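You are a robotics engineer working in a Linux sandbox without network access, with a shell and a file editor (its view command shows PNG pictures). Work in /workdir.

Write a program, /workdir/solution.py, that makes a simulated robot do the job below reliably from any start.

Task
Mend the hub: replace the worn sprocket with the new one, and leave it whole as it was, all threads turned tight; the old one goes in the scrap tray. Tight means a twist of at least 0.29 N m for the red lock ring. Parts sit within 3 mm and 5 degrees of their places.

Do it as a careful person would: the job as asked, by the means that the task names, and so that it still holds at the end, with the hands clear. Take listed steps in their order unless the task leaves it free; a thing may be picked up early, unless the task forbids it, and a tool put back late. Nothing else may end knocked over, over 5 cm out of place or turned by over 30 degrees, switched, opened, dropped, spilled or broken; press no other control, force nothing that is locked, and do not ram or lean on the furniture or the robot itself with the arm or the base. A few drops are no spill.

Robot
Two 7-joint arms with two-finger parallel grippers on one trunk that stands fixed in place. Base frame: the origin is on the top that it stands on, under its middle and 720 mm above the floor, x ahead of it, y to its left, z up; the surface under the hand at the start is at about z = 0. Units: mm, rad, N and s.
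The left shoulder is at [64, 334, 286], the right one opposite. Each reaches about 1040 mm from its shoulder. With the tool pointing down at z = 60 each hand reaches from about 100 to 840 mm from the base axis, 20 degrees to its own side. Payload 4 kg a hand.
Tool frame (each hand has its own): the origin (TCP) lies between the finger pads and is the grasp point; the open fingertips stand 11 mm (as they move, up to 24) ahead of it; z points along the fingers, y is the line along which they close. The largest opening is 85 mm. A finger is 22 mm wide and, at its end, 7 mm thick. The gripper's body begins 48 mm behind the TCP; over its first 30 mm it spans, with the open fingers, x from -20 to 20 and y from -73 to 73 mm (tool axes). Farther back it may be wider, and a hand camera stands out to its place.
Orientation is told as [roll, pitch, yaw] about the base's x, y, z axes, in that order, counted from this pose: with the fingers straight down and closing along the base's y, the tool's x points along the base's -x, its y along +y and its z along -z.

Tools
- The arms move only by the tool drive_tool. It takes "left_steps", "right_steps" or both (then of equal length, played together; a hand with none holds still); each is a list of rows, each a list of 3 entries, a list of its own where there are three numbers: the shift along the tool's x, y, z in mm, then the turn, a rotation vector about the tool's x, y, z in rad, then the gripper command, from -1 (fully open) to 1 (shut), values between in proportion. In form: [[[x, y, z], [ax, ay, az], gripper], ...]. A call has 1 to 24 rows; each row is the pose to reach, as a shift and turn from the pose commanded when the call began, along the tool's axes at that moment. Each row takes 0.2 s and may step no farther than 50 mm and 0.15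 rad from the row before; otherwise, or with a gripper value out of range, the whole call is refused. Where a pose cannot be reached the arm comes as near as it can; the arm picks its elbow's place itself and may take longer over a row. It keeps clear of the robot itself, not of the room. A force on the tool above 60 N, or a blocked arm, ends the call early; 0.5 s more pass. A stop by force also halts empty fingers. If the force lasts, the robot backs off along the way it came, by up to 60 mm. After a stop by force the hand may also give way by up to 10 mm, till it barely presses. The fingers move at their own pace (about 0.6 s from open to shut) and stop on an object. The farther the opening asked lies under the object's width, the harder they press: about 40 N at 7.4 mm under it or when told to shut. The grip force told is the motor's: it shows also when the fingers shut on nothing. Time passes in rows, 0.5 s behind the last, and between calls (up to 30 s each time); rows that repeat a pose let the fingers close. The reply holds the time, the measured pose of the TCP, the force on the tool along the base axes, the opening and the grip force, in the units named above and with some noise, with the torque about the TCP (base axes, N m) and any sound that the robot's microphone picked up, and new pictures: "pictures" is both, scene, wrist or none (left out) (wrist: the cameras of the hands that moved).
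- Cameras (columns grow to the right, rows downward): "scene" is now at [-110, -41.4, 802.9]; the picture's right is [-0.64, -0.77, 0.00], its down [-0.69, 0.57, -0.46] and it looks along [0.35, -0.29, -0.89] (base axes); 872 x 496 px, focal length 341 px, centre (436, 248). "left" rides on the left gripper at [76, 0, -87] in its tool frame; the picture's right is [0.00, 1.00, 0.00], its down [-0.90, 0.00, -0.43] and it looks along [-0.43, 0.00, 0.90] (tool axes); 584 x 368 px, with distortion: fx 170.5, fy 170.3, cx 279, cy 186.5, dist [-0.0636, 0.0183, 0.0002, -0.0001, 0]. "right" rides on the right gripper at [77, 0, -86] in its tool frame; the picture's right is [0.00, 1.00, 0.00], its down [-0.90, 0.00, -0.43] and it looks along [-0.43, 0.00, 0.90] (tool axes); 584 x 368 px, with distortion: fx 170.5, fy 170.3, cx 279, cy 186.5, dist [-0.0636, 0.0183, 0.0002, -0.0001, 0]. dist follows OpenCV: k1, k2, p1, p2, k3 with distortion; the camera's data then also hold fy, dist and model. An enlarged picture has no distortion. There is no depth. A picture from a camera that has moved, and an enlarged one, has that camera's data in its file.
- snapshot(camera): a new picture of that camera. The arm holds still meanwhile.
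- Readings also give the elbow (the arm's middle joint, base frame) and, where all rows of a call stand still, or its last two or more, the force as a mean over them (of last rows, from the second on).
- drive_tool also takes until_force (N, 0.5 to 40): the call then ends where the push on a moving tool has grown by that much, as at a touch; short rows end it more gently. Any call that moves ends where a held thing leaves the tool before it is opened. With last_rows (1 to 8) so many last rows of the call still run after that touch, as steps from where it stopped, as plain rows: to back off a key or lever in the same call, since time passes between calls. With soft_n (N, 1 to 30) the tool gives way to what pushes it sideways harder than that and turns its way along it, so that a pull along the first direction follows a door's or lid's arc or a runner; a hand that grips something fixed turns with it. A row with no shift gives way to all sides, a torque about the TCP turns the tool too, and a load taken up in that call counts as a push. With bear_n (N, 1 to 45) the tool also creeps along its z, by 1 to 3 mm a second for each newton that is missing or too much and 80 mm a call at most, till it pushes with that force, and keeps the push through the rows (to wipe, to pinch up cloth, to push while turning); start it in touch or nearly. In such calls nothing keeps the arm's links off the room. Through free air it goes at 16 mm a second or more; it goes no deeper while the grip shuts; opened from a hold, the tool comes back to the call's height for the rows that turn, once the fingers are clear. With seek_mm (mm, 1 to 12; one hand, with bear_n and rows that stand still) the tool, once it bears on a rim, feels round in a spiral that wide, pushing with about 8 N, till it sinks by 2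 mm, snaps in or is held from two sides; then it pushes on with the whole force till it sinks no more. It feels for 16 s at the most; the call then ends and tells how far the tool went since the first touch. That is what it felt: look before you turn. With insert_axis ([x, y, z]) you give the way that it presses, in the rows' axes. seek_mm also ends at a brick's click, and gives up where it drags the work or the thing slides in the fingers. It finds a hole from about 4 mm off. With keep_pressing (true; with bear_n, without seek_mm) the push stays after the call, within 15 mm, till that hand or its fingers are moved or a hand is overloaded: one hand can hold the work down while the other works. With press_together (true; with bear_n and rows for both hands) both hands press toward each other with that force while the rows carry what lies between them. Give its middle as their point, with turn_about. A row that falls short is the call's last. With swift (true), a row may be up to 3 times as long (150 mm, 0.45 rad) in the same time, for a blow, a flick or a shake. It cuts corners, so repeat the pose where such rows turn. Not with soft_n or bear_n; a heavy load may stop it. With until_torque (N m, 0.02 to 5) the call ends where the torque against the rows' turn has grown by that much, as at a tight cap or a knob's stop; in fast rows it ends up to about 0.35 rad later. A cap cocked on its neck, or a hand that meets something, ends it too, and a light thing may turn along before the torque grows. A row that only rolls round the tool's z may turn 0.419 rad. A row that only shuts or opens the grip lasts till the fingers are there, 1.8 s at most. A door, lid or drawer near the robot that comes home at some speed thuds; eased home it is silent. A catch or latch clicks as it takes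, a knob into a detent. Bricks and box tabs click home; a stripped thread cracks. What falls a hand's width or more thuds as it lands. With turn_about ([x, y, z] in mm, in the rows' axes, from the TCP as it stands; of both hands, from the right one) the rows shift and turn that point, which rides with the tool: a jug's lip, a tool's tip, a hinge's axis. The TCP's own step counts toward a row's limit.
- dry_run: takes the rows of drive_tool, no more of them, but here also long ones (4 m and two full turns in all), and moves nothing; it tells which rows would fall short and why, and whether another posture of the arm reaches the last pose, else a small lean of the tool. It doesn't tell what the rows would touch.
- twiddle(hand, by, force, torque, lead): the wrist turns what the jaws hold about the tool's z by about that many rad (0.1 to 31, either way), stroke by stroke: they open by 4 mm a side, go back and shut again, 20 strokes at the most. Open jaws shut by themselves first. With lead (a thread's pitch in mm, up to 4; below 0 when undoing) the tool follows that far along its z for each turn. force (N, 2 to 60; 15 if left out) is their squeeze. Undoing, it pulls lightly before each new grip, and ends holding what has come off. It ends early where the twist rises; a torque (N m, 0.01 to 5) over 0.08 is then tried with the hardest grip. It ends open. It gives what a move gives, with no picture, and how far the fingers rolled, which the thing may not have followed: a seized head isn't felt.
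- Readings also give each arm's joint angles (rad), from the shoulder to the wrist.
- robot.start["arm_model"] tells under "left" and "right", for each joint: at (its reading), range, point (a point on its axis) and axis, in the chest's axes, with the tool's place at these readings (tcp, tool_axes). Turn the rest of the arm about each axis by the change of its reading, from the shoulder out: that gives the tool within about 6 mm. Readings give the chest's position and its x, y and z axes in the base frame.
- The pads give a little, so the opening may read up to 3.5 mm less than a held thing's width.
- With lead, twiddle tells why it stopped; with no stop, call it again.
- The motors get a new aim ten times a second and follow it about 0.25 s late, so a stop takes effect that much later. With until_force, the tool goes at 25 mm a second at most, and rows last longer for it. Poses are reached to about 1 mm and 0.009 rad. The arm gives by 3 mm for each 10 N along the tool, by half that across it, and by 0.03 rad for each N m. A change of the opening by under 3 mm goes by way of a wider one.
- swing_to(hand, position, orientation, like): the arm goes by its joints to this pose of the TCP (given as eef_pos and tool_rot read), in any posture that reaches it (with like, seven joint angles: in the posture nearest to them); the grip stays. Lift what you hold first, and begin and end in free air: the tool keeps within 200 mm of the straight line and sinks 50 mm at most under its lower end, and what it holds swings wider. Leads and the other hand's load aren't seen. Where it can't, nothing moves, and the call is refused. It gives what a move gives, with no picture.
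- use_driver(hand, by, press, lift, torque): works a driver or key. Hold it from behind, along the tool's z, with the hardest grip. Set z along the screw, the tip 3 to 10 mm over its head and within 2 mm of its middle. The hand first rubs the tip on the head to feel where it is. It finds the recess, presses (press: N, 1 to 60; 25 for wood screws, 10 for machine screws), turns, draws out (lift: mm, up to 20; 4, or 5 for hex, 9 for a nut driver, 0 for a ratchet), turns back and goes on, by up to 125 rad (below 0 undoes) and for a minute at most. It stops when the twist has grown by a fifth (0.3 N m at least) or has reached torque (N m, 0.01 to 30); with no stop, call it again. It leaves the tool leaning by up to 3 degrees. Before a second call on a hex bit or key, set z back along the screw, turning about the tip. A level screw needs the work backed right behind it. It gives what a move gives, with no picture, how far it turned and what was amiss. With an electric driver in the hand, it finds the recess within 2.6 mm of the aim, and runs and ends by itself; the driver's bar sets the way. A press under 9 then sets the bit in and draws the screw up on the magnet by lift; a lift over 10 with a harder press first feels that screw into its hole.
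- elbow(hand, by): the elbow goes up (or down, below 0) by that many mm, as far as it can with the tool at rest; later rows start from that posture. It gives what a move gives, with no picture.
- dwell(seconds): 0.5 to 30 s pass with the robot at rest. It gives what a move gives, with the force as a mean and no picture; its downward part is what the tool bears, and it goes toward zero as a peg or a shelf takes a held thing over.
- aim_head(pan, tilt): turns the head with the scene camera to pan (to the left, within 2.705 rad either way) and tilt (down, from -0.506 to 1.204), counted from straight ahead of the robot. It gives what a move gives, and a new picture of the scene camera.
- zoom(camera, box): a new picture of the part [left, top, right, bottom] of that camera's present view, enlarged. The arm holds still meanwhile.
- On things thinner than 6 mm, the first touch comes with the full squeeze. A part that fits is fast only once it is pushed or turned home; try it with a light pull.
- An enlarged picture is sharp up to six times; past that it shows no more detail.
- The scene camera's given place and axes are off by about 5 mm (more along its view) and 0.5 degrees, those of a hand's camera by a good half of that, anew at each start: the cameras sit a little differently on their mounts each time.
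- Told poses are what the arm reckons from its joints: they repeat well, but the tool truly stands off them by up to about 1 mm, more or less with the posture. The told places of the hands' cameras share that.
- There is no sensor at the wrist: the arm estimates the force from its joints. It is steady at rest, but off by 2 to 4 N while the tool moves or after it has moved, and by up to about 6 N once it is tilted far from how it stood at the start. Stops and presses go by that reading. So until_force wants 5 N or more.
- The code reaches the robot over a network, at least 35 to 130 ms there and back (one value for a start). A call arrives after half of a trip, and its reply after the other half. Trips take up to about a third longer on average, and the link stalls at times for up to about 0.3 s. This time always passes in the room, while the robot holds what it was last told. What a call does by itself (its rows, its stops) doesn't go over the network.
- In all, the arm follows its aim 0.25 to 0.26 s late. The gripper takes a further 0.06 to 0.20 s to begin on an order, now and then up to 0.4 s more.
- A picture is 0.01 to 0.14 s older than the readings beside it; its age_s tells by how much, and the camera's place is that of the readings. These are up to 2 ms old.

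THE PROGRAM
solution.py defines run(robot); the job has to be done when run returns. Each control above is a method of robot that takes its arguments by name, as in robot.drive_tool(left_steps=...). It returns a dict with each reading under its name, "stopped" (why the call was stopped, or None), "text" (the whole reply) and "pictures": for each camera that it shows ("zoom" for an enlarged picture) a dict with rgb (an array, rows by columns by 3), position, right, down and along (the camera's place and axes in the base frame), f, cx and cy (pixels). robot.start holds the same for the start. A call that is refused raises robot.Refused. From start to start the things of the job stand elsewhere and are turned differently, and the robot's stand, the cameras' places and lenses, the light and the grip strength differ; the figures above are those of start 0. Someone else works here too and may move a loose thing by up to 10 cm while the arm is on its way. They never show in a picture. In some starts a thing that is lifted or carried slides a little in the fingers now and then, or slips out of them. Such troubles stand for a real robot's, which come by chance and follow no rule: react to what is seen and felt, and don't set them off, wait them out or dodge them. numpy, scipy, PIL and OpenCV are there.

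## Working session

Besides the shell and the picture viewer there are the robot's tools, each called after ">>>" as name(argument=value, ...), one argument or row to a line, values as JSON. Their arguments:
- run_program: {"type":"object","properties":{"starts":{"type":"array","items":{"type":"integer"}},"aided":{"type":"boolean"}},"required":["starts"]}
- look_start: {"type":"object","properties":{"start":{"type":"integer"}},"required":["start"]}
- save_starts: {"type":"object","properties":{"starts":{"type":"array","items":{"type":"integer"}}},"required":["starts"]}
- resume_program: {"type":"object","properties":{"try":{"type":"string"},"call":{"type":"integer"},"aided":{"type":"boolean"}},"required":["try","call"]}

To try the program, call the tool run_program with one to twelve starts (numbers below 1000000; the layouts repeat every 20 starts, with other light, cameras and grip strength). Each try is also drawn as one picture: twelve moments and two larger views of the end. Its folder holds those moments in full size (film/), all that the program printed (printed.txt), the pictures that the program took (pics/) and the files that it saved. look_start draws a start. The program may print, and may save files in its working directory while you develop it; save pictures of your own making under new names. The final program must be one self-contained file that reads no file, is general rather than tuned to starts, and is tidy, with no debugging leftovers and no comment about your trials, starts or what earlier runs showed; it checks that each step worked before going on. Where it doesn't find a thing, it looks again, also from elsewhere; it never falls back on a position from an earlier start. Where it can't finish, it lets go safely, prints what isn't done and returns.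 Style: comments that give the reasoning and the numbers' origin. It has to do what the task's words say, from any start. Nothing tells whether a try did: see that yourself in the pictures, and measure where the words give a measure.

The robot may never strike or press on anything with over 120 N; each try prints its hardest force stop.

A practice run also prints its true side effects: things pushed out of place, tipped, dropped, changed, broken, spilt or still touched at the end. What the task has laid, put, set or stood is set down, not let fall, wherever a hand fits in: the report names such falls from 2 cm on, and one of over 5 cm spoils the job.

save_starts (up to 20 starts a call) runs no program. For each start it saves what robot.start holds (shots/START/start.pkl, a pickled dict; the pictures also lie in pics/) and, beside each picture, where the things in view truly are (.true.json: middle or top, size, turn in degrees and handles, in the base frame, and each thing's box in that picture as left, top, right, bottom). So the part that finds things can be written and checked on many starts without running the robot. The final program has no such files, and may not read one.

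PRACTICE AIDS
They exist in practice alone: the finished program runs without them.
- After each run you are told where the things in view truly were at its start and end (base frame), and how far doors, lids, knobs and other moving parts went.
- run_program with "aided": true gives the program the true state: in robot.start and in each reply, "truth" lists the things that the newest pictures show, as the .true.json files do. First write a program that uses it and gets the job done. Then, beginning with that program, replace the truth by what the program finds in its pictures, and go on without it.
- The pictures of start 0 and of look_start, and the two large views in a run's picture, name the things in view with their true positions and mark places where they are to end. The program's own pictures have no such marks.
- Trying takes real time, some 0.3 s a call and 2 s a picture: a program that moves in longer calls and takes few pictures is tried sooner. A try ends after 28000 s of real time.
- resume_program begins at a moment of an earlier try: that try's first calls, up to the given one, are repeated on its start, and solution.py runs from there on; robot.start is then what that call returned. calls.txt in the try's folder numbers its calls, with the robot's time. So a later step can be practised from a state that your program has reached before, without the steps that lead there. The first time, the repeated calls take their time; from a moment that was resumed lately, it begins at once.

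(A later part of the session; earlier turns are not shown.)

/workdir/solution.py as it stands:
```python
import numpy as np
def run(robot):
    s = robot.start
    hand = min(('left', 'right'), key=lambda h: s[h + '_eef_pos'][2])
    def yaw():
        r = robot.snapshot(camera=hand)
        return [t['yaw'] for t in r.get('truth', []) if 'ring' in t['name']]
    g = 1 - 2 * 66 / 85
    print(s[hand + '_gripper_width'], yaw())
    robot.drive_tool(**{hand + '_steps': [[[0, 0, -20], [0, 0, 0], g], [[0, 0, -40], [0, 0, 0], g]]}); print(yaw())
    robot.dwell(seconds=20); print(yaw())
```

```bash
cd /workdir && ls dev dev/src && cat dev/build.sh && wc -l dev/src/* && cp dev/final_v2.py solution.py && cat dev/src/p1*.py
```

```text
dev:
a1.py
build.sh
dbg.py
e1.py
e2.py
e3.py
e4.py
e5.py
e6.py
e7.py
ed.py
final_v2.py
g.py
k0.py
k1.py
kin.py
lib.py
mk.sh
mounts.pkl
src
src_v1
src_v2
sum.sh
t1.py
t10.py
t11.py
t12.py
t13.py
t14.py
t15.py
t16.py
t17.py
t18.py
t19.py
t2.py
t20.py
t21.py
t3.py
t3f.py
t4.py
t5.py
t6.py
t7.py
t8.py
t9.py
u.py
view.py
x1.py
x2.py

dev/src:
p1.py
p2.py
p3.py
p4.py
p5.py
p6.py
#!/bin/bash
cd /workdir/dev
if [ "$1" = final ]; then cat src/p[1-9].py | grep -v '#DBG' > ../solution.py; else cat src/p[1-9].py dbg.py "$@" > ../solution.py; fi
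python3 -m py_compile ../solution.py && wc ../solution.py; rm -rf ../__pycache__
  156 dev/src/p1.py
  180 dev/src/p2.py
  151 dev/src/p3.py
  205 dev/src/p4.py
  228 dev/src/p5.py
  364 dev/src/p6.py
 1284 total
"""Mend the hub: ring off, guard off, worn sprocket to the tray, new sprocket on, guard on, ring tight.

The head camera finds the parts and the free room; the hand cameras measure each part just before it is
gripped, while it is held and after it is let go. Units are mm, rad, N and N m. A pose is a 4 x 4 matrix
in the base frame, and the bench top is z = 0.
"""
import contextlib
import copy
import itertools
import math

import cv2
import numpy as np
from scipy import ndimage
from scipy.spatial.transform import Rotation


class Trouble(Exception):
    """A step did not work, for the reason given."""


class Lost(Trouble):
    """A part is not where it was last seen."""

    def __init__(self, part):
        super().__init__(f"the {part.name} is not in sight")
        self.part = part


# ---------------------------------------------------------------------------------------------- geometry

UP = np.array([0.0, 0.0, 1.0])
SIXTH = math.pi / 3


def turn(vector):
    return Rotation.from_rotvec(vector).as_matrix()


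def pose(position=(0, 0, 0), axes=np.eye(3)):
    matrix = np.eye(4)
    matrix[:3, :3], matrix[:3, 3] = axes, position
    return matrix


def level(xy, z, yaw=0.0):
    return pose((xy[0], xy[1], z), turn(yaw * UP))


def nudge(move):
    """The pose that shifts by the first three numbers and turns by the rotation vector of the last three."""
    return pose(move[:3], turn(move[3:]))


def six(matrix):
    """The six numbers of which nudge makes this pose."""
    return np.r_[matrix[:3, 3], Rotation.from_matrix(matrix[:3, :3]).as_rotvec()]


def raised(matrix, by):
    return pose(by * UP) @ matrix


def apply(matrix, points):
    """Points moved by a pose, or a list of points moved by each of many poses."""
    shift = matrix[:3, 3] if matrix.ndim == 2 else matrix[..., None, :3, 3]
    return points @ np.swapaxes(matrix[..., :3, :3], -1, -2) + shift


def inverse(matrix):
    return np.linalg.inv(matrix)


def yaw_of(matrix):
    return math.atan2(matrix[1, 0], matrix[0, 0])


def tilt_of(matrix):
    return math.acos(min(1.0, abs(matrix[2, 2])))


def wrap(angle, period=2 * math.pi):
    return (angle + period / 2) % period - period / 2


def apart(a, b):
    """The distance between two poses, seen from above."""
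    return float(np.linalg.norm(a[:2, 3] - b[:2, 3]))


def around(count, start=0.0):
    """Horizontal unit vectors, evenly spread."""
    angles = start + np.arange(count) * 2 * math.pi / count
    return np.column_stack([np.cos(angles), np.sin(angles), np.zeros(count)])


# ------------------------------------------------------------------------------------------------- parts

def circle(middle, radius, wall):
    """The edge of a hole (radius above 0) or a rim (below 0): points, normals, wall height, curvature."""
    out = around(max(12, int(min(abs(radius), 40) * 3.5)))
    return np.asarray(middle) + abs(radius) * out, -np.sign(radius) * out, wall, max(1 / radius, 0.0)


def side(out, distance, length, wall):
    """A straight outer edge, told like a circle."""
    points = distance * out + np.outer(np.linspace(-length / 2, length / 2, 40), np.cross(UP, out))
    return points, np.tile(out, (len(points), 1)), wall, 0.0


class Part:
    """A flat part as the cameras see it. Its origin is the middle of its top; normals point off the material."""

    def __init__(self, name, radius, height, edges, face, period=0.0):
        self.name, self.radius, self.height = name, radius, height
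        self.face = face        # points on the top, for its colour
        self.period = period    # the turn after which it looks the same; 0 for a round part
        self.points, self.normals = (np.vstack([edge[i] for edge in edges]) for i in (0, 1))
        self.walls, self.bends = (np.concatenate([np.full(len(edge[0]), edge[i]) for edge in edges])
                                  for i in (2, 3))

    def outline(self, eye):
        """The points and normals of the edges that show from eye (part frame).

        A wall that faces away shows its upper edge. One that faces the eye shows its lower edge, unless the
        near side of a narrow hole hides that, and its upper edge too where the two lie 2.5 mm apart.
        """
        ray = eye - self.points
        slant = ray[:, :2] * (self.walls / (ray[:, 2] + self.walls))[:, None]
        facing = (slant * self.normals[:, :2]).sum(1)
        lower = (facing > 0) & ((slant ** 2).sum(1) * self.bends < 1.6 * facing)
        upper = (facing <= 0) | (facing > 2.5)
        return (np.vstack([self.points[upper], (self.points - np.outer(self.walls, UP))[lower]]),
                np.vstack([self.normals[upper], self.normals[lower]]))


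def plate(name, radius, height, sheet, hole_circle, hole, rim):
    """Six big holes (the first on the x axis), six pin holes between them, and the bore."""
    edges = [circle((0, 0, 0), 20.35, height)] + ([circle((0, 0, 0), -radius, sheet)] if rim else [])
    edges += [circle(hole_circle * out, hole, sheet) for out in around(6)]
    edges += [circle(31.0 * out, 4.4, height) for out in around(6, SIXTH / 2)]
    face = np.vstack([28 * around(6), 45 * around(6, SIXTH / 2), 60 * around(6, SIXTH / 2)])
    part = Part(name, radius, height, edges, face, SIXTH)
    part.hole_circle, part.hole = hole_circle, hole
    return part


# Sizes as measured on the parts. A sprocket's teeth make no circle, so only its holes are fitted.
GUARD = plate("chain guard", 82.0, 9.0, 3.0, 56.0, 12.5, rim=True)
WORN = plate("worn sprocket", 73.5, 4.0, 4.0, 52.1, 11.0, rim=False)
NEW = plate("new sprocket", 73.5, 4.0, 4.0, 52.1, 11.0, rim=False)
RING = Part("lock ring", 28.0, 16.0, [circle((0, 0, 0), -27.55, 16.0), circle((0, 0, 0), 18.4, 0.0)],
            22.5 * around(12))
AXLE = Part("axle", 18.0, 10.0, [circle((0, 0, 0), -18.0, 10.0)], 8 * around(6))
TRAY = Part("scrap tray", 135.0, 25.0, [side(out, 100.0, 170.0, 25.0) for out in around(4)],
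            np.vstack([side(out, 93.0, 170.0, 0.0)[0] for out in around(4)]), math.pi / 2)
```

```bash
cd /workdir && cat dev/src/p2.py dev/src/p3.py
```

```text
# ------------------------------------------------------------------------------------------------ vision

class View:
    """A picture with its camera; mount corrects the camera's told pose, in the camera's own axes."""

    def __init__(self, picture, mount=np.eye(4)):
        axes = np.column_stack([picture[key] for key in ("right", "down", "along")])
        self.told = pose(picture["position"], Rotation.from_matrix(axes).as_matrix())
        self.pose = self.told @ mount
        self.focal = np.array([picture["f"], picture.get("fy") or picture["f"]])
        self.centre = np.array([picture["cx"], picture["cy"]])
        self.radial = picture["dist"][:2] if picture.get("dist") is not None else (0.0, 0.0)
        self.size = np.array(picture["rgb"].shape[1::-1])
        self.rgb = cv2.GaussianBlur(np.asarray(picture["rgb"], np.float32), (0, 0), 0.7)

    def pixels(self, local):
        """Pixel places of points given in the camera's axes; what lies behind it falls outside."""
        flat = local[..., :2] / np.maximum(local[..., 2:], 1.0)
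        r2 = np.minimum((flat ** 2).sum(-1, keepdims=True), 4.0)
        spots = flat * (1 + r2 * (self.radial[0] + r2 * self.radial[1])) * self.focal + self.centre
        return np.where(local[..., 2:] > 1.0, spots, -1.0)

    def project(self, points):
        return self.pixels(apply(inverse(self.pose), points))

    def inside(self, spots):
        return ((spots > 2) & (spots < self.size - 2)).all(-1)

    def sample(self, image, spots):
        spots = np.clip(spots, -2, 2000).astype(np.float32) - 0.5
        return cv2.remap(image, spots, None, cv2.INTER_LINEAR, borderMode=cv2.BORDER_REPLICATE)

    def reds(self):
        """The same view with red things white and all else black (gold reaches 0.2 here, red starts at 0.35)."""
        redness = (self.rgb[..., :1] - self.rgb[..., 1:2]) / (self.rgb.sum(-1, keepdims=True) + 10)
        other = copy.copy(self)
        other.rgb = cv2.GaussianBlur(np.repeat(np.clip((redness - 0.22) * 10, 0, 1) * 200, 3, -1), (0, 0), 1.0)
        return other


def grid(half, step):
    """Points of a square about the origin; the first index runs along x, the second along y."""
    ticks = np.arange(-half, half + step / 2, step)
    x, y = np.meshgrid(ticks, ticks, indexing="ij")
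    return np.stack([x, y, np.zeros_like(x)], -1)


def search(view, part, planes, half, step, count=1):
    """The likeliest poses of a part whose top lies in the xy plane of one of some poses, within half of its origin.

    The picture is laid flat on each plane, and the directions of its edges are matched with the part's.
    Angles are doubled, so it does not matter which side of an edge is the brighter.
    """
    view = view.reds() if part in (RING, TRAY) and step >= 2 else view
    reach = int(part.radius / step) + 2
    points = grid(half + reach * step, step)
    yaws = np.arange(0, part.period, math.radians(5)) if part.period else [0.0]
    kernels = np.zeros((len(yaws), 2 * reach + 1, 2 * reach + 1), complex)
    for kernel, yaw in zip(kernels, yaws):
        cells = np.rint(part.points @ turn(yaw * UP).T / step).astype(int)[:, :2] + reach
        np.add.at(kernel, tuple(cells.T), ((part.normals @ [1, 1j, 0]) * np.exp(1j * yaw)) ** 2)
    peaks = []
    for plane in planes:
        spots = view.project(apply(plane, points))
        # In logarithms an edge is as strong in shadow as in light; the offset keeps dark grain down.
        flat = cv2.GaussianBlur(np.log(view.sample(view.rgb, spots) + 25), (0, 0), 0.7)
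        gx, gy = np.gradient(flat, axis=(0, 1))
        field = ((gx + 1j * gy) ** 2).sum(-1) / ((gx ** 2 + gy ** 2).sum(-1) + 0.03 ** 2) * view.inside(spots)
        scores = np.array([sum(cv2.filter2D(np.float32(take(field)), -1, np.float32(take(kernel)))
                               for take in (np.real, np.imag)) for kernel in kernels])[:, reach:-reach, reach:-reach]
        best = scores.max(0)
        for i, j in sorted(np.argwhere(best == ndimage.maximum_filter(best, reach)), key=lambda c: -best[tuple(c)])[:count]:
            peaks.append((best[i, j], plane @ level(points[i + reach, j + reach], 0, yaws[scores[:, i, j].argmax()])))
    return [at for _, at in sorted(peaks, key=lambda peak: -peak[0])[:count]]


def find_edges(view, part, at, reach):
    """Looks across the expected outline, reach px either way, for the strongest edge.

    Gives the outline's points (part frame), the edges' pixels, the normals there, and a weight each.
    """
    points, normals = part.outline(apply(inverse(at), view.pose[:3, 3]))
    spots = view.project(apply(at, points))
    along = view.project(apply(at, points + 0.5 * np.cross(UP, normals))) - spots
    across = along[:, ::-1] * [1, -1] / np.maximum(np.linalg.norm(along, axis=1, keepdims=True), 1e-9)
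    offsets = np.arange(-reach - 1, reach + 1.25, 0.5)
    profile = view.sample(view.rgb, spots[:, None] + offsets[:, None] * across[:, None])
    change = profile[:, 2:] - profile[:, :-2]
    slope = np.linalg.norm(change, axis=-1)
    strength = np.linalg.norm(change / (profile[:, 1:-1] + 25), axis=-1)[:, 1:-1]
    crest = (slope[:, 1:-1] >= slope[:, 2:]) & (slope[:, 1:-1] > slope[:, :-2])
    merit = crest * np.minimum(strength, 0.3) * np.exp(-(offsets[2:-2] / reach) ** 2)
    rows, k = np.arange(len(points)), merit.argmax(1)
    before, peak, after = (slope[rows, k + i] for i in range(3))
    offset = offsets[k + 2] + 0.25 * np.clip((before - after) / (before - 2 * peak + after - 1e-6), -1, 1)
    # A change of 3 % a pixel is the grain of the picture; from 8 % on it is a plain edge.
    weight = np.clip(((crest * strength)[rows, k] - 0.03) / 0.05, 0, 1) * view.inside(spots)
    return points, spots + offset[:, None] * across, across, weight


def misfit(view, camera, at, edges):
    points, spots, across, weight = edges
    return ((view.pixels(apply(inverse(camera) @ at, points)) - spots) * across).sum(1) * weight


def solve(errors, doubts, scale):
    """Gauss-Newton from zero. Errors well over scale count for little; doubts say how far each unknown may be off."""
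    doubts = np.asarray(doubts, float)
    x = np.zeros(len(doubts))
    base = errors(x)
    slopes = np.column_stack([(errors(step) - base) * 100 for step in np.diag(doubts / 100)])
    for _ in range(12):
        weights = 1 / (1 + ((base + slopes @ x) / scale) ** 2) ** 2
        x = np.linalg.solve(slopes.T * weights @ slopes + np.eye(len(x)), -slopes.T * weights @ base)
    return x * doubts


ALL, SLIDE = (0, 1, 2, 3, 4, 5), (0, 1, 5)
SEEN = 0.33     # of a part's outline; fingers hide some of a true one, and chance gives a false one about 0.2


def fit(view, part, at, free=ALL, doubt=4.0):
    """Refines a pose that is right within doubt mm; free lists the freedoms (of x, y, z and turns about them).

    Gives the pose and the share of the outline that lies on an edge of the picture.
    """
    view = view.reds() if part is TRAY else view
    axes = np.eye(6)[[i for i in free if i != 5 or part.period]]
    px_per_mm = view.focal[0] / np.linalg.norm(at[:3, 3] - view.pose[:3, 3])
    for reach in np.ceil(np.geomspace(max(doubt * px_per_mm, 2), 1.99, 7)):
        edges = find_edges(view, part, at, reach)
        at = at @ nudge(solve(lambda x: misfit(view, view.pose, at @ nudge(x @ axes), edges),
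                              axes @ [5, 5, 5, 0.1, 0.1, 0.1], reach / 2) @ axes)
    edges = find_edges(view, part, at, 3.0)
    on_edge = np.abs(misfit(view, view.pose, at, edges)) < 1.0 * edges[3]
    return at, float((edges[3] * on_edge).mean())


def aligned(at, like, part):
    """Of the poses that look the same as at, the one that is turned most like the given one."""
    offset = yaw_of(inverse(at) @ like)
    return at @ level((0, 0), 0, offset - wrap(offset, part.period) if part.period else offset)


def has_colour(view, part, at):
    """Tells the parts apart where their shapes do not: (R - B) / (R + B) is 0.7 on gold and 0.2 on brown."""
    red, green, blue = view.sample(view.rgb, view.project(apply(at, part.face))[None])[0].T + 1
    if part in (RING, TRAY):    # the hand and its load may hide more than half of these
        return np.mean(red - green > 0.2 * (red + green + blue)) > 0.3
    return (np.median((red - blue) / (red + blue)) > 0.45) == (part is NEW)


def recognise(view, part, guesses):
    """The best of the fits from some guesses, or None if the picture does not show the part there."""
    fits = [fit(view, part, guess, SLIDE if part is TRAY else ALL) for guess in guesses]
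    at, share = max(((at, share * has_colour(view, part, at)) for at, share in fits), key=lambda found: found[1])
    # Guard and worn sprocket are both dark, and each one's holes fit the other's fairly well.
    rival = {GUARD: WORN, WORN: GUARD}.get(part)
    log('  fit', part.name, show(at), 'share %.2f' % share, 'rival %.2f' % (fit(view, rival, at, ALL, 8.0)[1] if rival else 0))  #DBG
    if share < (0.25 if part is TRAY else SEEN) or rival and fit(view, rival, at, ALL, 8.0)[1] > share:
        return None
    return at


def fit_mount(views, part, fits, at):
    """The camera's true pose on its mount and a level part's place, from views at several rolls of the hand.

    An error of the mount turns with the hand and the part does not, which tells the two apart;
    the part's known height gives the error along the view.
    """
    edges = [find_edges(view, part, aligned(found, at, part), 2.0) for view, found in zip(views, fits)]
    mount, slide = np.eye(4), np.eye(6)[list(SLIDE)]
    for scale in (30.0, 3.0, 1.0):
        x = solve(lambda x: np.concatenate([misfit(view, view.told @ mount @ nudge(x[:6]), at @ nudge(x[6:] @ slide), seen)
                                            for view, seen in zip(views, edges)]),
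                  [3, 3, 3, 0.003, 0.003, 0.001, 20, 20, 0.1], scale)
        mount, at = mount @ nudge(x[:6]), at @ nudge(x[6:] @ slide)
    return mount, at


# -------------------------------------------------------------------------------------------- arms and room

# The arm of robot.start["arm_model"] in closed form: its joints turn about z and y by turns.
HANDS = ("left", "right")
SHOULDER = {"left": np.array([60.0, 330.0, 286.0]), "right": np.array([60.0, -330.0, 286.0])}
SIGNS = {"left": np.array([-1, 1, 1, 1, 1, 1, 1]), "right": np.array([1, 1, -1, 1, -1, 1, -1])}
UPPER_ARM, FOREARM, WRIST_TO_TCP = 420.8, 314.3, 309.5
LIMITS = np.array([3.05, 2.2, 3.05, 2.53, 3.05, 2.04, 3.05])

# Balls (x, y, z, radius) that cover the hand from the knuckles back, with its two cameras, in the tool frame.
HAND_BALLS = np.array([[0, 50, -55, 23], [0, -50, -55, 23], [0, 0, -85, 38], [0, 0, -125, 42], [0, 0, -170, 47],
                       [0, 0, -215, 47], [0, 0, -260, 50], [76, 0, -95, 25], [50, 25, -155, 30],
                       [50, -25, -155, 30]], float)
# Balls that cover the mast of the head, with its foot, and the column under each shoulder.
MAST_BALLS = np.vstack([np.linspace([0, 0, 90, 38], [-130, 0, 730, 38], 14), [0, 0, 40, 72], [45, 0, 85, 40]])
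COLUMN_BALLS = {hand: np.linspace([x, y, 30, 55], [x, y, z, 55], 5) for hand, (x, y, z) in SHOULDER.items()}


def hinges(first, *angles):
    """The product of turns about z and y by turns, the first about axis number first."""
    axes = np.eye(3)
    for n, angle in enumerate(angles):
        vectors = np.multiply.outer(angle, np.eye(3)[first if n % 2 == 0 else 3 - first])
        axes = axes @ turn(vectors.reshape(-1, 3)).reshape(np.shape(angle) + (3, 3))
    return axes


def forward(hand, joints):
    """Elbow, wrist, TCP and tool axes for joint angles (..., 7)."""
    a = np.moveaxis(joints * SIGNS[hand], -1, 0)
    upper = hinges(2, a[0], a[1])
    fore = upper @ hinges(2, a[2], a[3])
    tool = fore @ hinges(2, a[4], a[5], a[6] + math.pi)
    elbow = SHOULDER[hand] + UPPER_ARM * upper[..., 2]
    wrist = elbow + FOREARM * fore[..., 2]
    return elbow, wrist, wrist + WRIST_TO_TCP * tool[..., 2], tool


def backward(hand, tools, swivel, flip):
    """Joint angles along ways of tool poses (..., n, 4, 4), with the third joint at swivel.

    flip is the sign of the sixth joint. The angles run on without jumps, so they may leave their range.
    """
    x, y, z = np.moveaxis(tools[..., :3, 3] - WRIST_TO_TCP * tools[..., :3, 2] - SHOULDER[hand], -1, 0)
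    a3 = np.full_like(x, swivel * SIGNS[hand][2])
    a4 = np.arccos(np.clip((x * x + y * y + z * z - UPPER_ARM ** 2 - FOREARM ** 2) / (2 * UPPER_ARM * FOREARM), -1, 1))
    aside = FOREARM * np.sin(a4) * np.sin(a3)
    out = np.sqrt(np.maximum(x * x + y * y - aside ** 2, 0))
    a1 = np.arctan2(y, x) - np.arctan2(aside, out)
    a2 = np.arctan2(out, z) - np.arctan2(FOREARM * np.sin(a4) * np.cos(a3), UPPER_ARM + FOREARM * np.cos(a4))
    a4 = np.where(out > 0, a4, math.pi)     # nearer to the shoulder's axis than this swivel can reach
    m = np.swapaxes(hinges(2, a1, a2, a3, a4), -1, -2) @ tools[..., :3, :3] @ turn(math.pi * UP)
    a5 = np.arctan2(flip * m[..., 1, 2], flip * m[..., 0, 2])
    a6 = flip * np.arccos(np.clip(m[..., 2, 2], -1, 1))
    a7 = np.arctan2(flip * m[..., 2, 1], -flip * m[..., 2, 0])
    return np.unwrap(wrap(np.stack([a1, a2, a3, a4, a5, a6, a7], -1) * SIGNS[hand]), axis=-2)


def lifted(hand, joints, height):
    """The posture after the TCP has risen straight up to a height, if it stands lower."""
    tool = pose(*forward(hand, joints)[2:])
    if tool[2, 3] >= height:
        return joints
    tools = np.array([raised(tool, by) for by in np.linspace(0, height - tool[2, 3], 6)])
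    return backward(hand, tools, joints[2], math.copysign(1, joints[5]))[-1]


def joint_room(joints):
    """How far ways (..., n, 7) keep from the joints' ends, a stretched elbow and a straight wrist."""
    ends = (LIMITS - np.abs(joints)).min(-1)
    return np.minimum(ends, np.minimum(joints[..., 3] - 0.3, np.abs(joints[..., 5]) - 0.1)).min(-1)


def arm_balls(hand, joints):
    """Balls (..., 20, 4) that cover hand, forearm and upper arm."""
    elbow, wrist, tcp, axes = (value[..., None, :] if value.shape == np.shape(joints)[:-1] + (3,) else value
                               for value in forward(hand, joints))
    shares = np.linspace(0, 0.8, 5)[:, None]
    middles = np.concatenate([tcp + HAND_BALLS[:, :3] @ np.swapaxes(axes, -1, -2), wrist + shares * (elbow - wrist),
                              elbow + shares * (SHOULDER[hand] - elbow)], -2)
    radii = np.broadcast_to(np.r_[HAND_BALLS[:, 3], [52.0] * 10], middles.shape[:-1])
    return np.concatenate([middles, radii[..., None]], -1)


def gap(balls, others):
    """The least gap between each of balls (..., 4) and any of others (n, 4)."""
    middles = balls[..., :3]
    squares = (middles ** 2).sum(-1)[..., None] + (others[:, :3] ** 2).sum(-1) - 2 * middles @ others[:, :3].T
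    return (np.sqrt(np.maximum(squares, 0)) - others[:, 3]).min(-1) - balls[..., 3]


def blobs(mask, least):
    """The connected patches of a mask that have at least so many cells, thin lines and specks left out."""
    labels, count = ndimage.label(ndimage.binary_opening(mask, np.ones((3, 3))))
    return [labels == n for n in range(1, count + 1) if (labels == n).sum() >= least]


def hull(masks, shape):
    """The convex hull of the given patches together."""
    filled = np.zeros(shape, np.uint8)
    if masks:
        cv2.fillConvexPoly(filled, cv2.convexHull(np.argwhere(np.any(masks, 0))[:, ::-1].astype(np.int32)), 1)
    return filled > 0


class Room:
    """A map from one picture of the head: where the bench is bare, and where something tall or a wall stands.

    known are balls around the robot and the parts; what they hide is neither bare nor an obstacle.
    """
    STEP, HALF, MIDDLE = 10.0, 900.0, np.array([300.0, 0.0, 0.0])
    TALL = 270.0    # all else on the bench counts as high as the leaflet

    def __init__(self, view, hub, known):
        self.cells = grid(self.HALF, self.STEP) + self.MIDDLE
        spots = view.project(self.cells)
        logs = np.log(cv2.GaussianBlur(view.rgb, (0, 0), 1.2) + 8)
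        layers = np.dstack([logs[..., 0] - logs[..., 2], logs[..., 1], np.hypot(*np.gradient(logs.mean(-1)))])
        warmth, light, rough = np.moveaxis(view.sample(layers, spots), -1, 0)
        rays = self.cells - view.pose[:3, 3]
        rays /= np.linalg.norm(rays, axis=-1, keepdims=True)
        sights = known[:, :3] - view.pose[:3, 3]
        hidden = ((sights ** 2).sum(1) - (rays @ sights.T) ** 2 < (known[:, 3] + 18) ** 2).any(-1)
        plain = view.inside(spots) & (rough < 0.03)
        near = np.linalg.norm(self.cells[..., :2] - hub[:2, 3], axis=-1) < 350
        # The bench is the coolest plain surface near the hub; floor, paper and arms are 0.13 or more warmer.
        sample = plain & near & ~hidden
        tint = np.percentile(warmth[sample], 30)
        like = plain & (np.abs(warmth - tint) < 0.07)
        like &= light > np.median(light[sample & like]) - 0.5
        patches = [patch for patch in blobs(like, 40) if (patch & near).any()]
        bare, bench = np.any(patches, 0), hull(patches, like.shape)
        tall = np.zeros_like(bare)
        for patch in blobs(bench & view.inside(spots) & ~like & ~hidden, 100):
            tall |= hull([patch], like.shape)
        wall = hull(blobs(~bench & view.inside(spots) & ~hidden & (warmth > tint + 0.5), 400), like.shape)
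        self.ranges = {name: ndimage.distance_transform_edt(~mask) * self.STEP if mask.any() else
                       np.full(mask.shape, self.HALF) for name, mask in
                       (("bare", ~bare), ("tall", tall), ("wall", wall))}

    def range(self, name, points):
        """The level distance from points to the nearest cell that is not bare, or is tall, or is wall."""
        index = np.rint((points[..., :2] - self.cells[0, 0, :2]) / self.STEP)
        index = np.clip(index, 0, len(self.cells) - 1).astype(int)
        return self.ranges[name][index[..., 0], index[..., 1]]

    def gap(self, balls):
        above = np.maximum(balls[..., 2] - self.TALL, 0)
        return np.minimum(np.hypot(self.range("tall", balls), above), self.range("wall", balls)) - balls[..., 3]
```

```bash
cd /workdir && cat dev/src/p4.py dev/src/p5.py
```

```text
# ---------------------------------------------------------------------------------------------- planning

# Heights of the parts' tops where they belong: the stack on the hub, the new sprocket on its rest, the tray.
ON_HUB = {WORN: 62.0, NEW: 62.0, GUARD: 71.0, RING: 87.0}
AXLE_TOP, AXLE_SHOULDER = 83.0, 81.0
ON_REST, TRAY_FLOOR = 23.0, 4.0
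PITCH, THREAD = 1.5, 6.0    # of the ring's thread: its lead in one turn, and its length
STROKE = 4.4                # of the wrist's 6.1 rad of roll; the rest is room to spare
LEAN = math.radians(30)     # enough for a finger's corner to enter a hole; more is often out of reach
DEPTH = 5.2                 # of that corner under a plate's top: through the sheet and a little more
RING_HOLD = 9.0             # of the TCP over the ring's top: the fingertips stay 5 mm short of what it lies on
# A part that is this much too high has not gone home: the axle's shoulder holds the ring up by 4 mm, the pins
# hold the guard up by 8 and a sprocket by 12. The height of a sprocket in the hand reads up to 3 mm high.
SLACK = {RING: 3.0, GUARD: 4.5, WORN: 8.0, NEW: 8.0}
FLAT = 0.087                # the 5 degrees that a part may be off; its tilt is measured to about 2
TOUCH = 8.0                 # N; the force reading is off by up to 4 N on the move
PROVEN_TWIST = 0.5          # N m: the 0.29 that is asked, and twice what a mean of three readings is off by
FIRM_TWIST = 0.65           # N m: sought for good measure; about what the pads can bear at a weak grip
DOWN = np.diag([-1.0, 1.0, -1.0])


def finger_reach(opening):
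    """How far the fingertips stand ahead of the TCP: they swing on 57.5 mm links, 11 mm ahead when open."""
    return math.sqrt(57.5 ** 2 - (opening / 2 - 5.5) ** 2) - 33.0


def grip_width(part):
    """The opening that is read when the fingers hold the part."""
    return 55.0 if part is RING else part.hole_circle * math.sqrt(3) - 2 * part.hole


def free_width(part):
    """The opening at which the fingers pass the part by 5 mm a side, and still stand free in a plate's holes."""
    return grip_width(part) + 11.0


def grips(part):
    """The tool poses, in the part's frame, in which it can be gripped.

    The ring is taken from above by its rim.
    A plate is wider than the gripper opens. The hand leans, puts the lower corner of each
    finger into one of two big holes that lie 120 degrees apart, and squeezes the web between
    them. That line passes close to the plate's middle, and the camera looks straight down on the bore.
    """
    if part is RING:
        return [level((0, 0), 0, n * SIXTH / 2) @ pose(RING_HOLD * UP, DOWN) for n in range(12)]
    axes = turn([0, -LEAN, 0]) @ turn(math.pi * UP) @ DOWN
    # The finger's section with the plate's top reaches farther ahead of the corner than behind it.
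    corner = np.array([-part.hole_circle / 2 - 0.8 * DEPTH / math.tan(2 * LEAN), 0, -DEPTH])
    grip = pose(corner + axes @ [11.0, 0, -finger_reach(grip_width(part))], axes)
    return [level((0, 0), 0, n * SIXTH) @ grip for n in range(6)]


def hover(at):
    """The pose from which the hand comes down to this one: high enough to see a part and all around it."""
    return raised(at, max(160 - at[2, 3], 40))


def rolled(tool, angles):
    return np.array([tool @ nudge([0, 0, 0, 0, 0, angle]) for angle in angles])


class Planner:
    """Knows where things are, and rates ways of the hands by their room to the joints' ends and to obstacles."""
    SWIVELS = (0.0, 0.5, -0.5, 1.0, -1.0)

    def __init__(self):
        self.room = None
        self.hub = None         # the guard's pose as it was found on the hub
        self.at = {}            # the last seen pose of each part and of the tray
        self.joints = {}        # the posture of each arm while it waits
        self.failed = []        # (hand, tool pose) of what did not work
        self.bumps = []         # (x, y, radius, top) of what was felt where the bench seemed bare
        self.kept = None        # the place on the bench that is kept for the guard

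    def on_hub(self, part):
        return apart(self.at[part], self.hub) < 8 and tilt_of(self.at[part]) < 0.25

    def posts(self, but=()):
        """Upright cylinders (x, y, radius, top) around the things on the bench."""
        plates = any(self.on_hub(part) for part in (WORN, NEW, GUARD) if part not in but)
        posts = [[*self.hub[:2, 3], 82.0 if plates else 45.0, AXLE_TOP], [*self.hub[:2, 3], 100.0, 22.0]]
        posts += [[*at[:2, 3], part.radius, at[2, 3] + part.radius * math.sin(tilt_of(at))]
                  for part, at in self.at.items() if part not in but]
        return np.array(posts + self.bumps)

    def gaps(self, hand, joints):
        """An arm's least gaps along ways of joint angles (..., n, 7): to the things around, and to the robot."""
        other = HANDS[hand == "left"]
        balls, posts = arm_balls(hand, joints), self.posts()
        aside = np.linalg.norm(balls[..., None, :2] - posts[:, :2], axis=-1) - posts[:, 2]
        over = np.hypot(np.maximum(aside, 0), np.maximum(balls[..., 2:3] - posts[:, 3], 0)).min(-1) - balls[..., 3]
        # The robot refuses ways that come near the resting arm or its fingers, so that arm counts 20 mm thicker.
        resting = np.vstack([arm_balls(other, self.joints[other]), [*forward(other, self.joints[other])[2], 50]])
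        body = gap(balls, np.vstack([MAST_BALLS, COLUMN_BALLS[other], resting + [0, 0, 0, 20]]))
        # The parts' places are known to a few mm, so a third of the room will do there.
        return (np.minimum(self.room.gap(balls), over * 3).min((-1, -2)),
                np.minimum(body.min((-1, -2)), gap(balls[..., :13, :], COLUMN_BALLS[hand]).min((-1, -2))))

    def rate(self, hand, tools, swivel, flip):
        """The cost of ways of tool poses (..., n, 4, 4): 0 with room to spare, infinite where they don't go."""
        joints = backward(hand, tools, swivel, flip)
        spare, (things, robot) = joint_room(joints), self.gaps(hand, joints)
        cost = (1 - np.minimum(spare / 0.4, 1)) ** 2 + 2 * (1 - np.minimum(np.minimum(things, robot) / 60, 1)) ** 2
        for failed_hand, tool in self.failed:
            if failed_hand == hand:
                same = (np.abs(tools - tool)[..., :3, :] < [0.25, 0.25, 0.25, 40]).all((-1, -2))
                cost = cost + 0.6 * same.any(-1)
        # The balls are wider than the robot, and the arm keeps clear of it by itself, so they may overlap a little.
        return np.where((spare > 0.02) & (things > 5) & (robot > -20), cost, np.inf)

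    def routes(self, hand, start, goal):
        """Lists of postures that lead the empty hand from over one posture to over another, the best first.

        It crosses by the joints, as low as leaves room to spare; the long way leads through the arm's rest.
        """
        found = []
        for vias, height in itertools.product(([], [self.joints[hand]]), (160.0, 260.0, 360.0, 460.0)):
            stations = [lifted(hand, start, height), *vias, lifted(hand, goal, height)]
            across = np.vstack([np.linspace(a, b, 24) for a, b in zip(stations, stations[1:])])
            fingers = np.insert(forward(hand, across)[2], 3, 50.0, axis=-1)
            things, robot = self.gaps(hand, across)
            things = min(things, self.room.gap(fingers).min(), 3 * (fingers[:, 2].min() - 120))
            strained = height > 160 and joint_room(np.array(stations)) < 0
            if things > 0:
                found.append((height / 200 + 5 * len(vias) + 60 * strained - min(things, robot + 20, 50), stations))
        return [stations for _, stations in sorted(found, key=lambda route: route[0])]

    def options(self, tools, handicaps):
        """All (cost, hand, number of the way, swivel, flip) for ways of tool poses, the cheapest first."""
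        found = [(cost + 0.15 * abs(swivel) + 0.3 * (flip < 0) + handicap, hand, n, swivel, flip)
                 for hand, handicap in handicaps.items() for swivel in self.SWIVELS for flip in (1, -1)
                 for n, cost in enumerate(self.rate(hand, tools, swivel, flip)) if cost < np.inf]
        return sorted(found)

    def spots(self, part):
        """Places to put a part by, on bare bench and away from the other things, with a cost each."""
        cells, posts = self.room.cells[::2, ::2].reshape(-1, 3), self.posts(but=[part])
        if part is RING and self.on_hub(GUARD):
            posts = np.vstack([posts, [*self.kept[:2, 3], GUARD.radius + 15, 0]])
        free = (np.linalg.norm(cells[:, None, :2] - posts[:, :2], axis=-1) - posts[:, 2]).min(1)
        free = np.minimum(free, self.room.range("bare", cells)) - max(part.radius, 42.0)
        costs = np.linalg.norm(cells[:, :2] - self.hub[:2, 3], axis=1) / 400 + (1 - np.minimum(free / 50, 1))
        found = []
        for n in np.argsort(costs):
            if free[n] > 12 and all(np.linalg.norm(cells[n] - cell) > 70 for cell, _ in found):
                found.append((cells[n], costs[n]))
                if len(found) == 24:
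                    break
        return found

    def goals(self, part, place):
        """The poses in which a part may be put on the "hub", in the "tray" or on the "bench", and their costs."""
        if place == "hub":
            count = 12 if part is RING else 6
            top = ON_HUB[part] + THREAD * (part is RING)
            # Any sixth of a turn fits the pins; the guard goes back as it was if the arm allows it.
            return (np.array([level(self.hub[:2, 3], top, yaw_of(self.hub) + n * 2 * math.pi / count)
                              for n in range(count)]), 1.5 * (np.arange(count) > 0) * (part is GUARD))
        spots = self.spots(part) if place == "bench" else [(self.at[TRAY][:2, 3], 0.0)]
        if not spots:
            raise Trouble(f"there is no bare bench for the {part.name}")
        top = part.height + TRAY_FLOOR * (place == "tray")
        return (np.array([level(xy, top, n * SIXTH / 3) for xy, _ in spots for n in range(18)]),
                np.repeat([cost for _, cost in spots], 18))

    def carries(self, part, start, goals):
        """Ways of a part from start to each goal and up again (goals, 15, 4, 4), and their costs.

        They run straight and level, and as low as the things on the way allow, so that a slip is a short fall.
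        The last pose stands for the hand's way off, and back when it fetches the part again.
        """
        shares, posts = np.linspace(0, 1, 12), self.posts(but=[part])
        moves = goals[:, :2, 3] - start[:2, 3]
        turns = wrap(np.arctan2(goals[:, 1, 0], goals[:, 0, 0]) - yaw_of(start))
        xy = start[:2, 3] + shares[:, None] * moves[:, None]
        near = np.linalg.norm(xy[..., None, :] - posts[:, :2], axis=-1) < posts[:, 2] + part.radius + 25
        need = np.maximum((near * posts[:, 3]).max(-1), TRAY.height) + 15 + part.height
        spans = np.abs(shares - shares[:, None]) * np.linalg.norm(moves, axis=1)[:, None, None]
        ways = np.tile(np.eye(4), xy.shape[:2] + (1, 1))
        ways[..., :3, :3] = hinges(2, yaw_of(start) + np.outer(turns, shares))
        ways[..., :2, 3], ways[..., 2, 3] = xy, (need[:, None] - 1.5 * spans).max(-1)
        balls = np.insert(apply(ways, part.radius * around(10)), 3, 0.0, axis=-1)
        clear = np.minimum(self.room.gap(balls), gap(balls, np.vstack([MAST_BALLS, *COLUMN_BALLS.values()])))
        # Where the part lies and where it belongs there is room for it, however tight.
        clear = clear[:, 1:-1].min((1, 2))
        costs = np.where(clear > 5, (1 - np.minimum(clear / 40, 1)) ** 2 + 0.15 * np.abs(turns), np.inf)
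        ends = np.array([[goal, hover(goal)] for goal in goals])
        return np.concatenate([np.tile(start, (len(goals), 1, 1, 1)), ways, ends], 1), costs

    def plan_take(self, part, place, handicaps):
        """The hand, grip, swivel and flip with which a part is best taken to a place, and its goal there; or None."""
        start, holds = self.at[part], grips(part)
        goals, goal_costs = self.goals(part, place)
        ways, way_costs = self.carries(part, start, goals)
        tools = np.array([[start @ grip, hover(start @ grip)] for grip in holds])
        least, best = np.inf, None
        for cost, hand, n, swivel, flip in self.options(tools, handicaps)[:24 if place == "bench" else None]:
            if cost + goal_costs.min() < least:
                totals = cost + self.rate(hand, ways @ holds[n], swivel, flip) + goal_costs + way_costs
                if totals.min() < least:
                    least, best = totals.min(), (hand, holds[n], swivel, flip, goals[totals.argmin()])
        return best


# ------------------------------------------------------------------------------------- moving and looking

class Body(Planner):
    """Moves the hands and finds the parts."""

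    def __init__(self, robot):
        super().__init__()
        self.robot, self.state = robot, dict(robot.start)
        self.hand = None                            # the one hand that is away from its rest
        self.opening = dict.fromkeys(HANDS, 85.0)   # as last asked
        self.aim = None                             # the working hand's pose as last asked; rows count from it
        self.lenses = {camera: View(picture) for camera, picture in robot.start["pictures"].items()}
        self.riding = {hand: inverse(self.tool(hand)) @ self.lenses[hand].told for hand in HANDS}
        self.mounts = {}                            # of the cameras that have been calibrated

    def call(self, control, **arguments):
        try:
            reply = getattr(self.robot, control)(**arguments)
        except self.robot.Refused as refusal:
            log('REFUSED', control, refusal)  #DBG
            raise Trouble(f"{control} was refused: {refusal}") from None
        self.state.update(reply)
        trace(self, control, arguments, reply)  #DBG
        return reply

    def tool(self, hand=None):
        hand = hand or self.hand
        return pose(self.state[hand + "_eef_pos"],
                    Rotation.from_euler("xyz", self.state[hand + "_tool_rot"]).as_matrix() @ DOWN)

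    def angles(self, hand=None):
        return np.array(self.state[(hand or self.hand) + "_joint angles"])

    def rows(self, moves, hand=None):
        """The argument of drive_tool for moves of six numbers each."""
        hand = hand or self.hand
        grip = 1 - 2 * self.opening[hand] / 85
        return {hand + "_steps": [[list(map(float, move[:3])), list(map(float, move[3:])), grip] for move in moves]}

    def play(self, moves, **options):
        """Plays up to 24 moves; tells whether they were ended by the force asked."""
        stop = self.call("drive_tool", **self.rows(moves), **options)["stopped"]
        self.aim = self.aim @ nudge(moves[-1])
        miss = np.abs(six(inverse(self.tool()) @ self.aim))
        short = np.any(miss > [8, 8, 8, 0.06, 0.06, 0.06])
        if stop or short:
            self.aim = self.tool()
            if not (stop and options and "asked" in stop):
                raise Trouble(stop or "the arm falls short of a pose")
        return bool(stop)

    def drive(self, *tools, step=30.0, **options):
        """Moves the tool in straight lines through poses, by step mm a row; tells whether it touched."""
        way = [self.aim]
        for tool in tools:
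            move = six(inverse(way[-1]) @ tool)
            # The turn keeps pace with the shift as for a point 350 mm from the TCP.
            count = math.ceil(max(np.linalg.norm(move[:3]), 350 * np.linalg.norm(move[3:]), 1e-3) / step)
            way += [way[-1] @ nudge(move * (n + 1) / count) for n in range(count)]
        return any(self.play([six(inverse(self.aim) @ tool) for tool in way[first:first + 24]], **options)
                   for first in range(1, len(way), 24))

    def roll(self, angle, step=0.4, pitch=0.0):
        """Turns the tool about its z, by step a row, following a thread of that pitch."""
        count = math.ceil(abs(angle) / step)
        self.play(np.outer(np.arange(1, count + 1) * angle / count, [0, 0, pitch / (2 * math.pi), 0, 0, 1]))

    def set_fingers(self, opening):
        """Opens or shuts the hand and gives the width that it reads then."""
        self.opening[self.hand] = opening
        self.play(np.zeros((2, 6)))
        return self.state[self.hand + "_gripper_width"]

    def retract(self):
        """Draws both hands up and back to their shoulders, out of the head's view and each other's way."""
        rows = {}
        for hand in HANDS:
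            tool = self.tool(hand)
            out = (tool[:3, 3] - SHOULDER[hand]) * [1, 1, 0]
            rest = SHOULDER[hand] * [1, 1, 0] + 260 * out / np.linalg.norm(out) + 480 * UP
            rows.update(self.rows(np.linspace(0, np.r_[apply(inverse(tool), rest), 0, 0, 0], 21)[1:], hand))
        self.call("drive_tool", **rows)
        self.joints = {hand: self.angles(hand) for hand in HANDS}

    def swing(self, joints):
        position, axes = forward(self.hand, joints)[2:]
        stop = self.call("swing_to", hand=self.hand, position=position.tolist(), like=joints.tolist(),
                         orientation=Rotation.from_matrix(axes @ DOWN).as_euler("xyz").tolist())["stopped"]
        self.aim = self.tool()
        if stop:
            raise Trouble(stop)

    def travel(self, goal):
        """Brings the empty hand to a posture: straight up, across by the joints, and straight down."""
        for choice in range(3):
            for stations in self.routes(self.hand, self.angles(), goal)[choice:choice + 1]:
                log('travel', forward(self.hand, stations[-1])[2], len(stations), goal)  #DBG
                with contextlib.suppress(Trouble):
                    rise = forward(self.hand, stations[0])[2][2] - self.tool()[2, 3]
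                    if rise > 10:
                        self.drive(raised(self.aim, rise), step=40)
                    for a, b in zip(stations, stations[1:]):
                        # In swings of up to 1.5 rad the arm keeps to the way that was checked.
                        for joints in np.linspace(a, b, math.ceil(np.abs(b - a)[:6].max() / 1.5 + 1e-6) + 1)[1:]:
                            self.swing(joints)
                    self.drive(pose(*forward(self.hand, goal)[2:]), step=40)
                    return
                log('TRAVEL FAILED')  #DBG
        raise Trouble(f"the {self.hand} hand has no clear way")

    def use(self, hand):
        """Makes a hand, or none, the working one; the one that worked before goes to its rest."""
        if self.hand != hand:
            if self.hand:
                self.travel(self.joints[self.hand])
            self.hand, self.aim = hand, hand and self.tool(hand)

    def reach(self, hand, tool, swivel, flip):
        """Brings a hand to hover over a pose."""
        self.use(hand)
        self.travel(backward(hand, hover(tool)[None], swivel, flip)[0])

    def snapshot(self, camera):
        picture = self.call("snapshot", camera=camera)["pictures"][camera]
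        self.lenses[camera] = View(picture, self.mounts.get(camera, np.eye(4)))
        return self.lenses[camera]

    def zoom(self, camera, at, radius):
        """An enlarged picture of the disc of that radius about a pose."""
        lens, mount = copy.copy(self.lenses[camera]), self.mounts.get(camera, np.eye(4))
        if camera in HANDS:
            lens.pose = self.tool(camera) @ self.riding[camera] @ mount
        spots = lens.project(apply(at, radius * around(12)))
        half = np.clip((np.ptp(spots, axis=0) / lens.size).max(), 1 / 6, 1) * lens.size / 2
        middle = np.clip((spots.min(0) + spots.max(0)) / 2, half, lens.size - half)
        box = np.r_[middle - half, middle + half].tolist()
        return View(self.call("zoom", camera=camera, box=box)["pictures"]["zoom"], mount)

    def in_tray(self, at):
        return TRAY in self.at and np.abs(apply(inverse(self.at[TRAY]), at[:3, 3])[:2]).max() < 90

    def tops(self, part, at):
        """The heights that a part's top can have where it lies flat."""
        if part is TRAY or apart(at, self.hub) > 8:
            return [part.height + TRAY_FLOOR * (part is not TRAY and self.in_tray(at))] + [ON_REST] * (part is NEW)
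        return [ON_HUB[part]] + [ON_HUB[RING] + THREAD] * (part is RING)

    def measure(self, camera, part, guess):
        """The pose of a part that lies within 25 mm of a guess, or None if it is not seen there."""
        view, close = self.zoom(camera, guess, part.radius + 20), camera == self.hand
        found = recognise(view, part, [guess, *search(view, part, [guess], 25, 1.25 if close else 2.0)])
        if found is None:
            return None
        # Its direction is surer than its distance, so a part that lies flat is slid along the line of sight
        # to its known height. From afar the distance is off by up to 20 mm.
        top = min(self.tops(part, found), key=lambda z: abs(z - found[2, 3])) if close else guess[2, 3]
        if tilt_of(found) < FLAT and abs(found[2, 3] - top) < (4.5 if close else 30):
            ray = found[:3, 3] - view.pose[:3, 3]
            found = level(found[:3, 3] + ray * (top - found[2, 3]) / ray[2], top, yaw_of(found))
        log('measure', camera, part.name, show(found), truth(self, part, found))  #DBG
        return aligned(found, guess, part) if found[2, 3] > part.height - 8 else None

    def sight(self, camera, part, planes, half):
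        """Searches a new picture for a part on some planes, within half of their origins; None if in vain."""
        guesses = search(self.snapshot(camera), part, planes, half, 4.0 if part is TRAY else 2.5, count=4)
        return next((at for at in (self.measure(camera, part, guess) for guess in guesses) if at is not None), None)

    def nearby(self, part):
        """Planes about a part's last place, at the heights and slopes at which it can come to lie on the things."""
        xy = self.at[part][:2, 3]
        if part is TRAY:
            return [level(xy, TRAY.height)]
        slopes = np.vstack([np.zeros(3), 0.3 * around(8), 0.6 * around(12)])
        return [level(xy, z) @ pose(axes=turn(slope)) for z in np.arange(part.height, 110, 19) for slope in slopes]

    def locate(self, part):
        """Measures a part with the working hand's camera, also if it was moved by up to 130 mm; gives how far."""
        old = self.at[part]
        found = self.measure(self.hand, part, old)
        if found is None:
            found = self.sight(self.hand, part, self.nearby(part), 130)
        if found is None:
            raise Lost(part)
        self.at[part] = aligned(found, old, part)
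        return np.linalg.norm(apply(self.at[part], part.face) - apply(old, part.face), axis=1).max()

    def scan(self, part, tops):
        """Searches the whole bench for a part: with the head, from the resting hands, with the head turned aside."""
        pan, tilt = self.robot.start["head pan, tilt"]
        looks = [(camera, None) for camera in ("scene", *HANDS)] + [("scene", by) for by in (0, 0.5, -0.5, 1, -1)]
        for camera, aside in looks:
            if aside is not None:
                self.call("aim_head", pan=float(np.clip(pan + aside, -2.7, 2.7)), tilt=min(tilt, 1.2))
            found = self.sight(camera, part, [level((450, 0), top) for top in tops], 650)
            if found is None and part in self.at:
                found = self.sight(camera, part, self.nearby(part), 130)
            if found is not None:
                self.at[part] = found
                return
        raise Trouble(f"the {part.name} is nowhere to be seen")

    def calibrate(self, hand, part):
        """Finds how a hand's camera sits on its mount, from three views of a plate that lies flat."""
        at = self.at[part]
        aims = [at @ pose(axes=axes) @ nudge([0, 0, -130, 0, 0, n * SIXTH / 2])
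                for axes in [DOWN] + [grip[:3, :3] for grip in grips(part)] for n in range(12)]
        options = self.options(np.array([rolled(aim, np.linspace(0, 4, 9)) for aim in aims]), {hand: 0.0})
        if not options:
            raise Trouble(f"the {hand} hand cannot look at the {part.name}")
        _, _, n, swivel, flip = min(options, key=lambda option: option[0] + 0.2 * (option[2] >= 12))
        self.use(hand)
        self.travel(backward(hand, aims[n][None], swivel, flip)[0])
        self.locate(part)
        views = [self.zoom(hand, self.at[part], part.radius + 20)]
        for _ in range(2):
            self.roll(2.0)
            views.append(self.zoom(hand, self.at[part], part.radius + 20))
        fits = [recognise(view, part, search(view, part, [self.at[part]], 20, 1.25)) for view in views]
        if all(found is not None for found in fits):
            mount, flat = fit_mount(views, part, fits, level(self.at[part][:2, 3], at[2, 3], yaw_of(self.at[part])))
            log('calibrate', hand, six(mount) * [1, 1, 1, 57, 57, 57], show(flat), truth(self, part, flat))  #DBG
            if np.linalg.norm(mount[:3, 3]) < 12:   # four times what a camera is said to be off by
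                self.mounts[hand], self.at[part] = mount, flat
                return
        self.failed.append((hand, aims[n]))
        raise Trouble(f"the {hand} camera's views of the {part.name} disagree")
```

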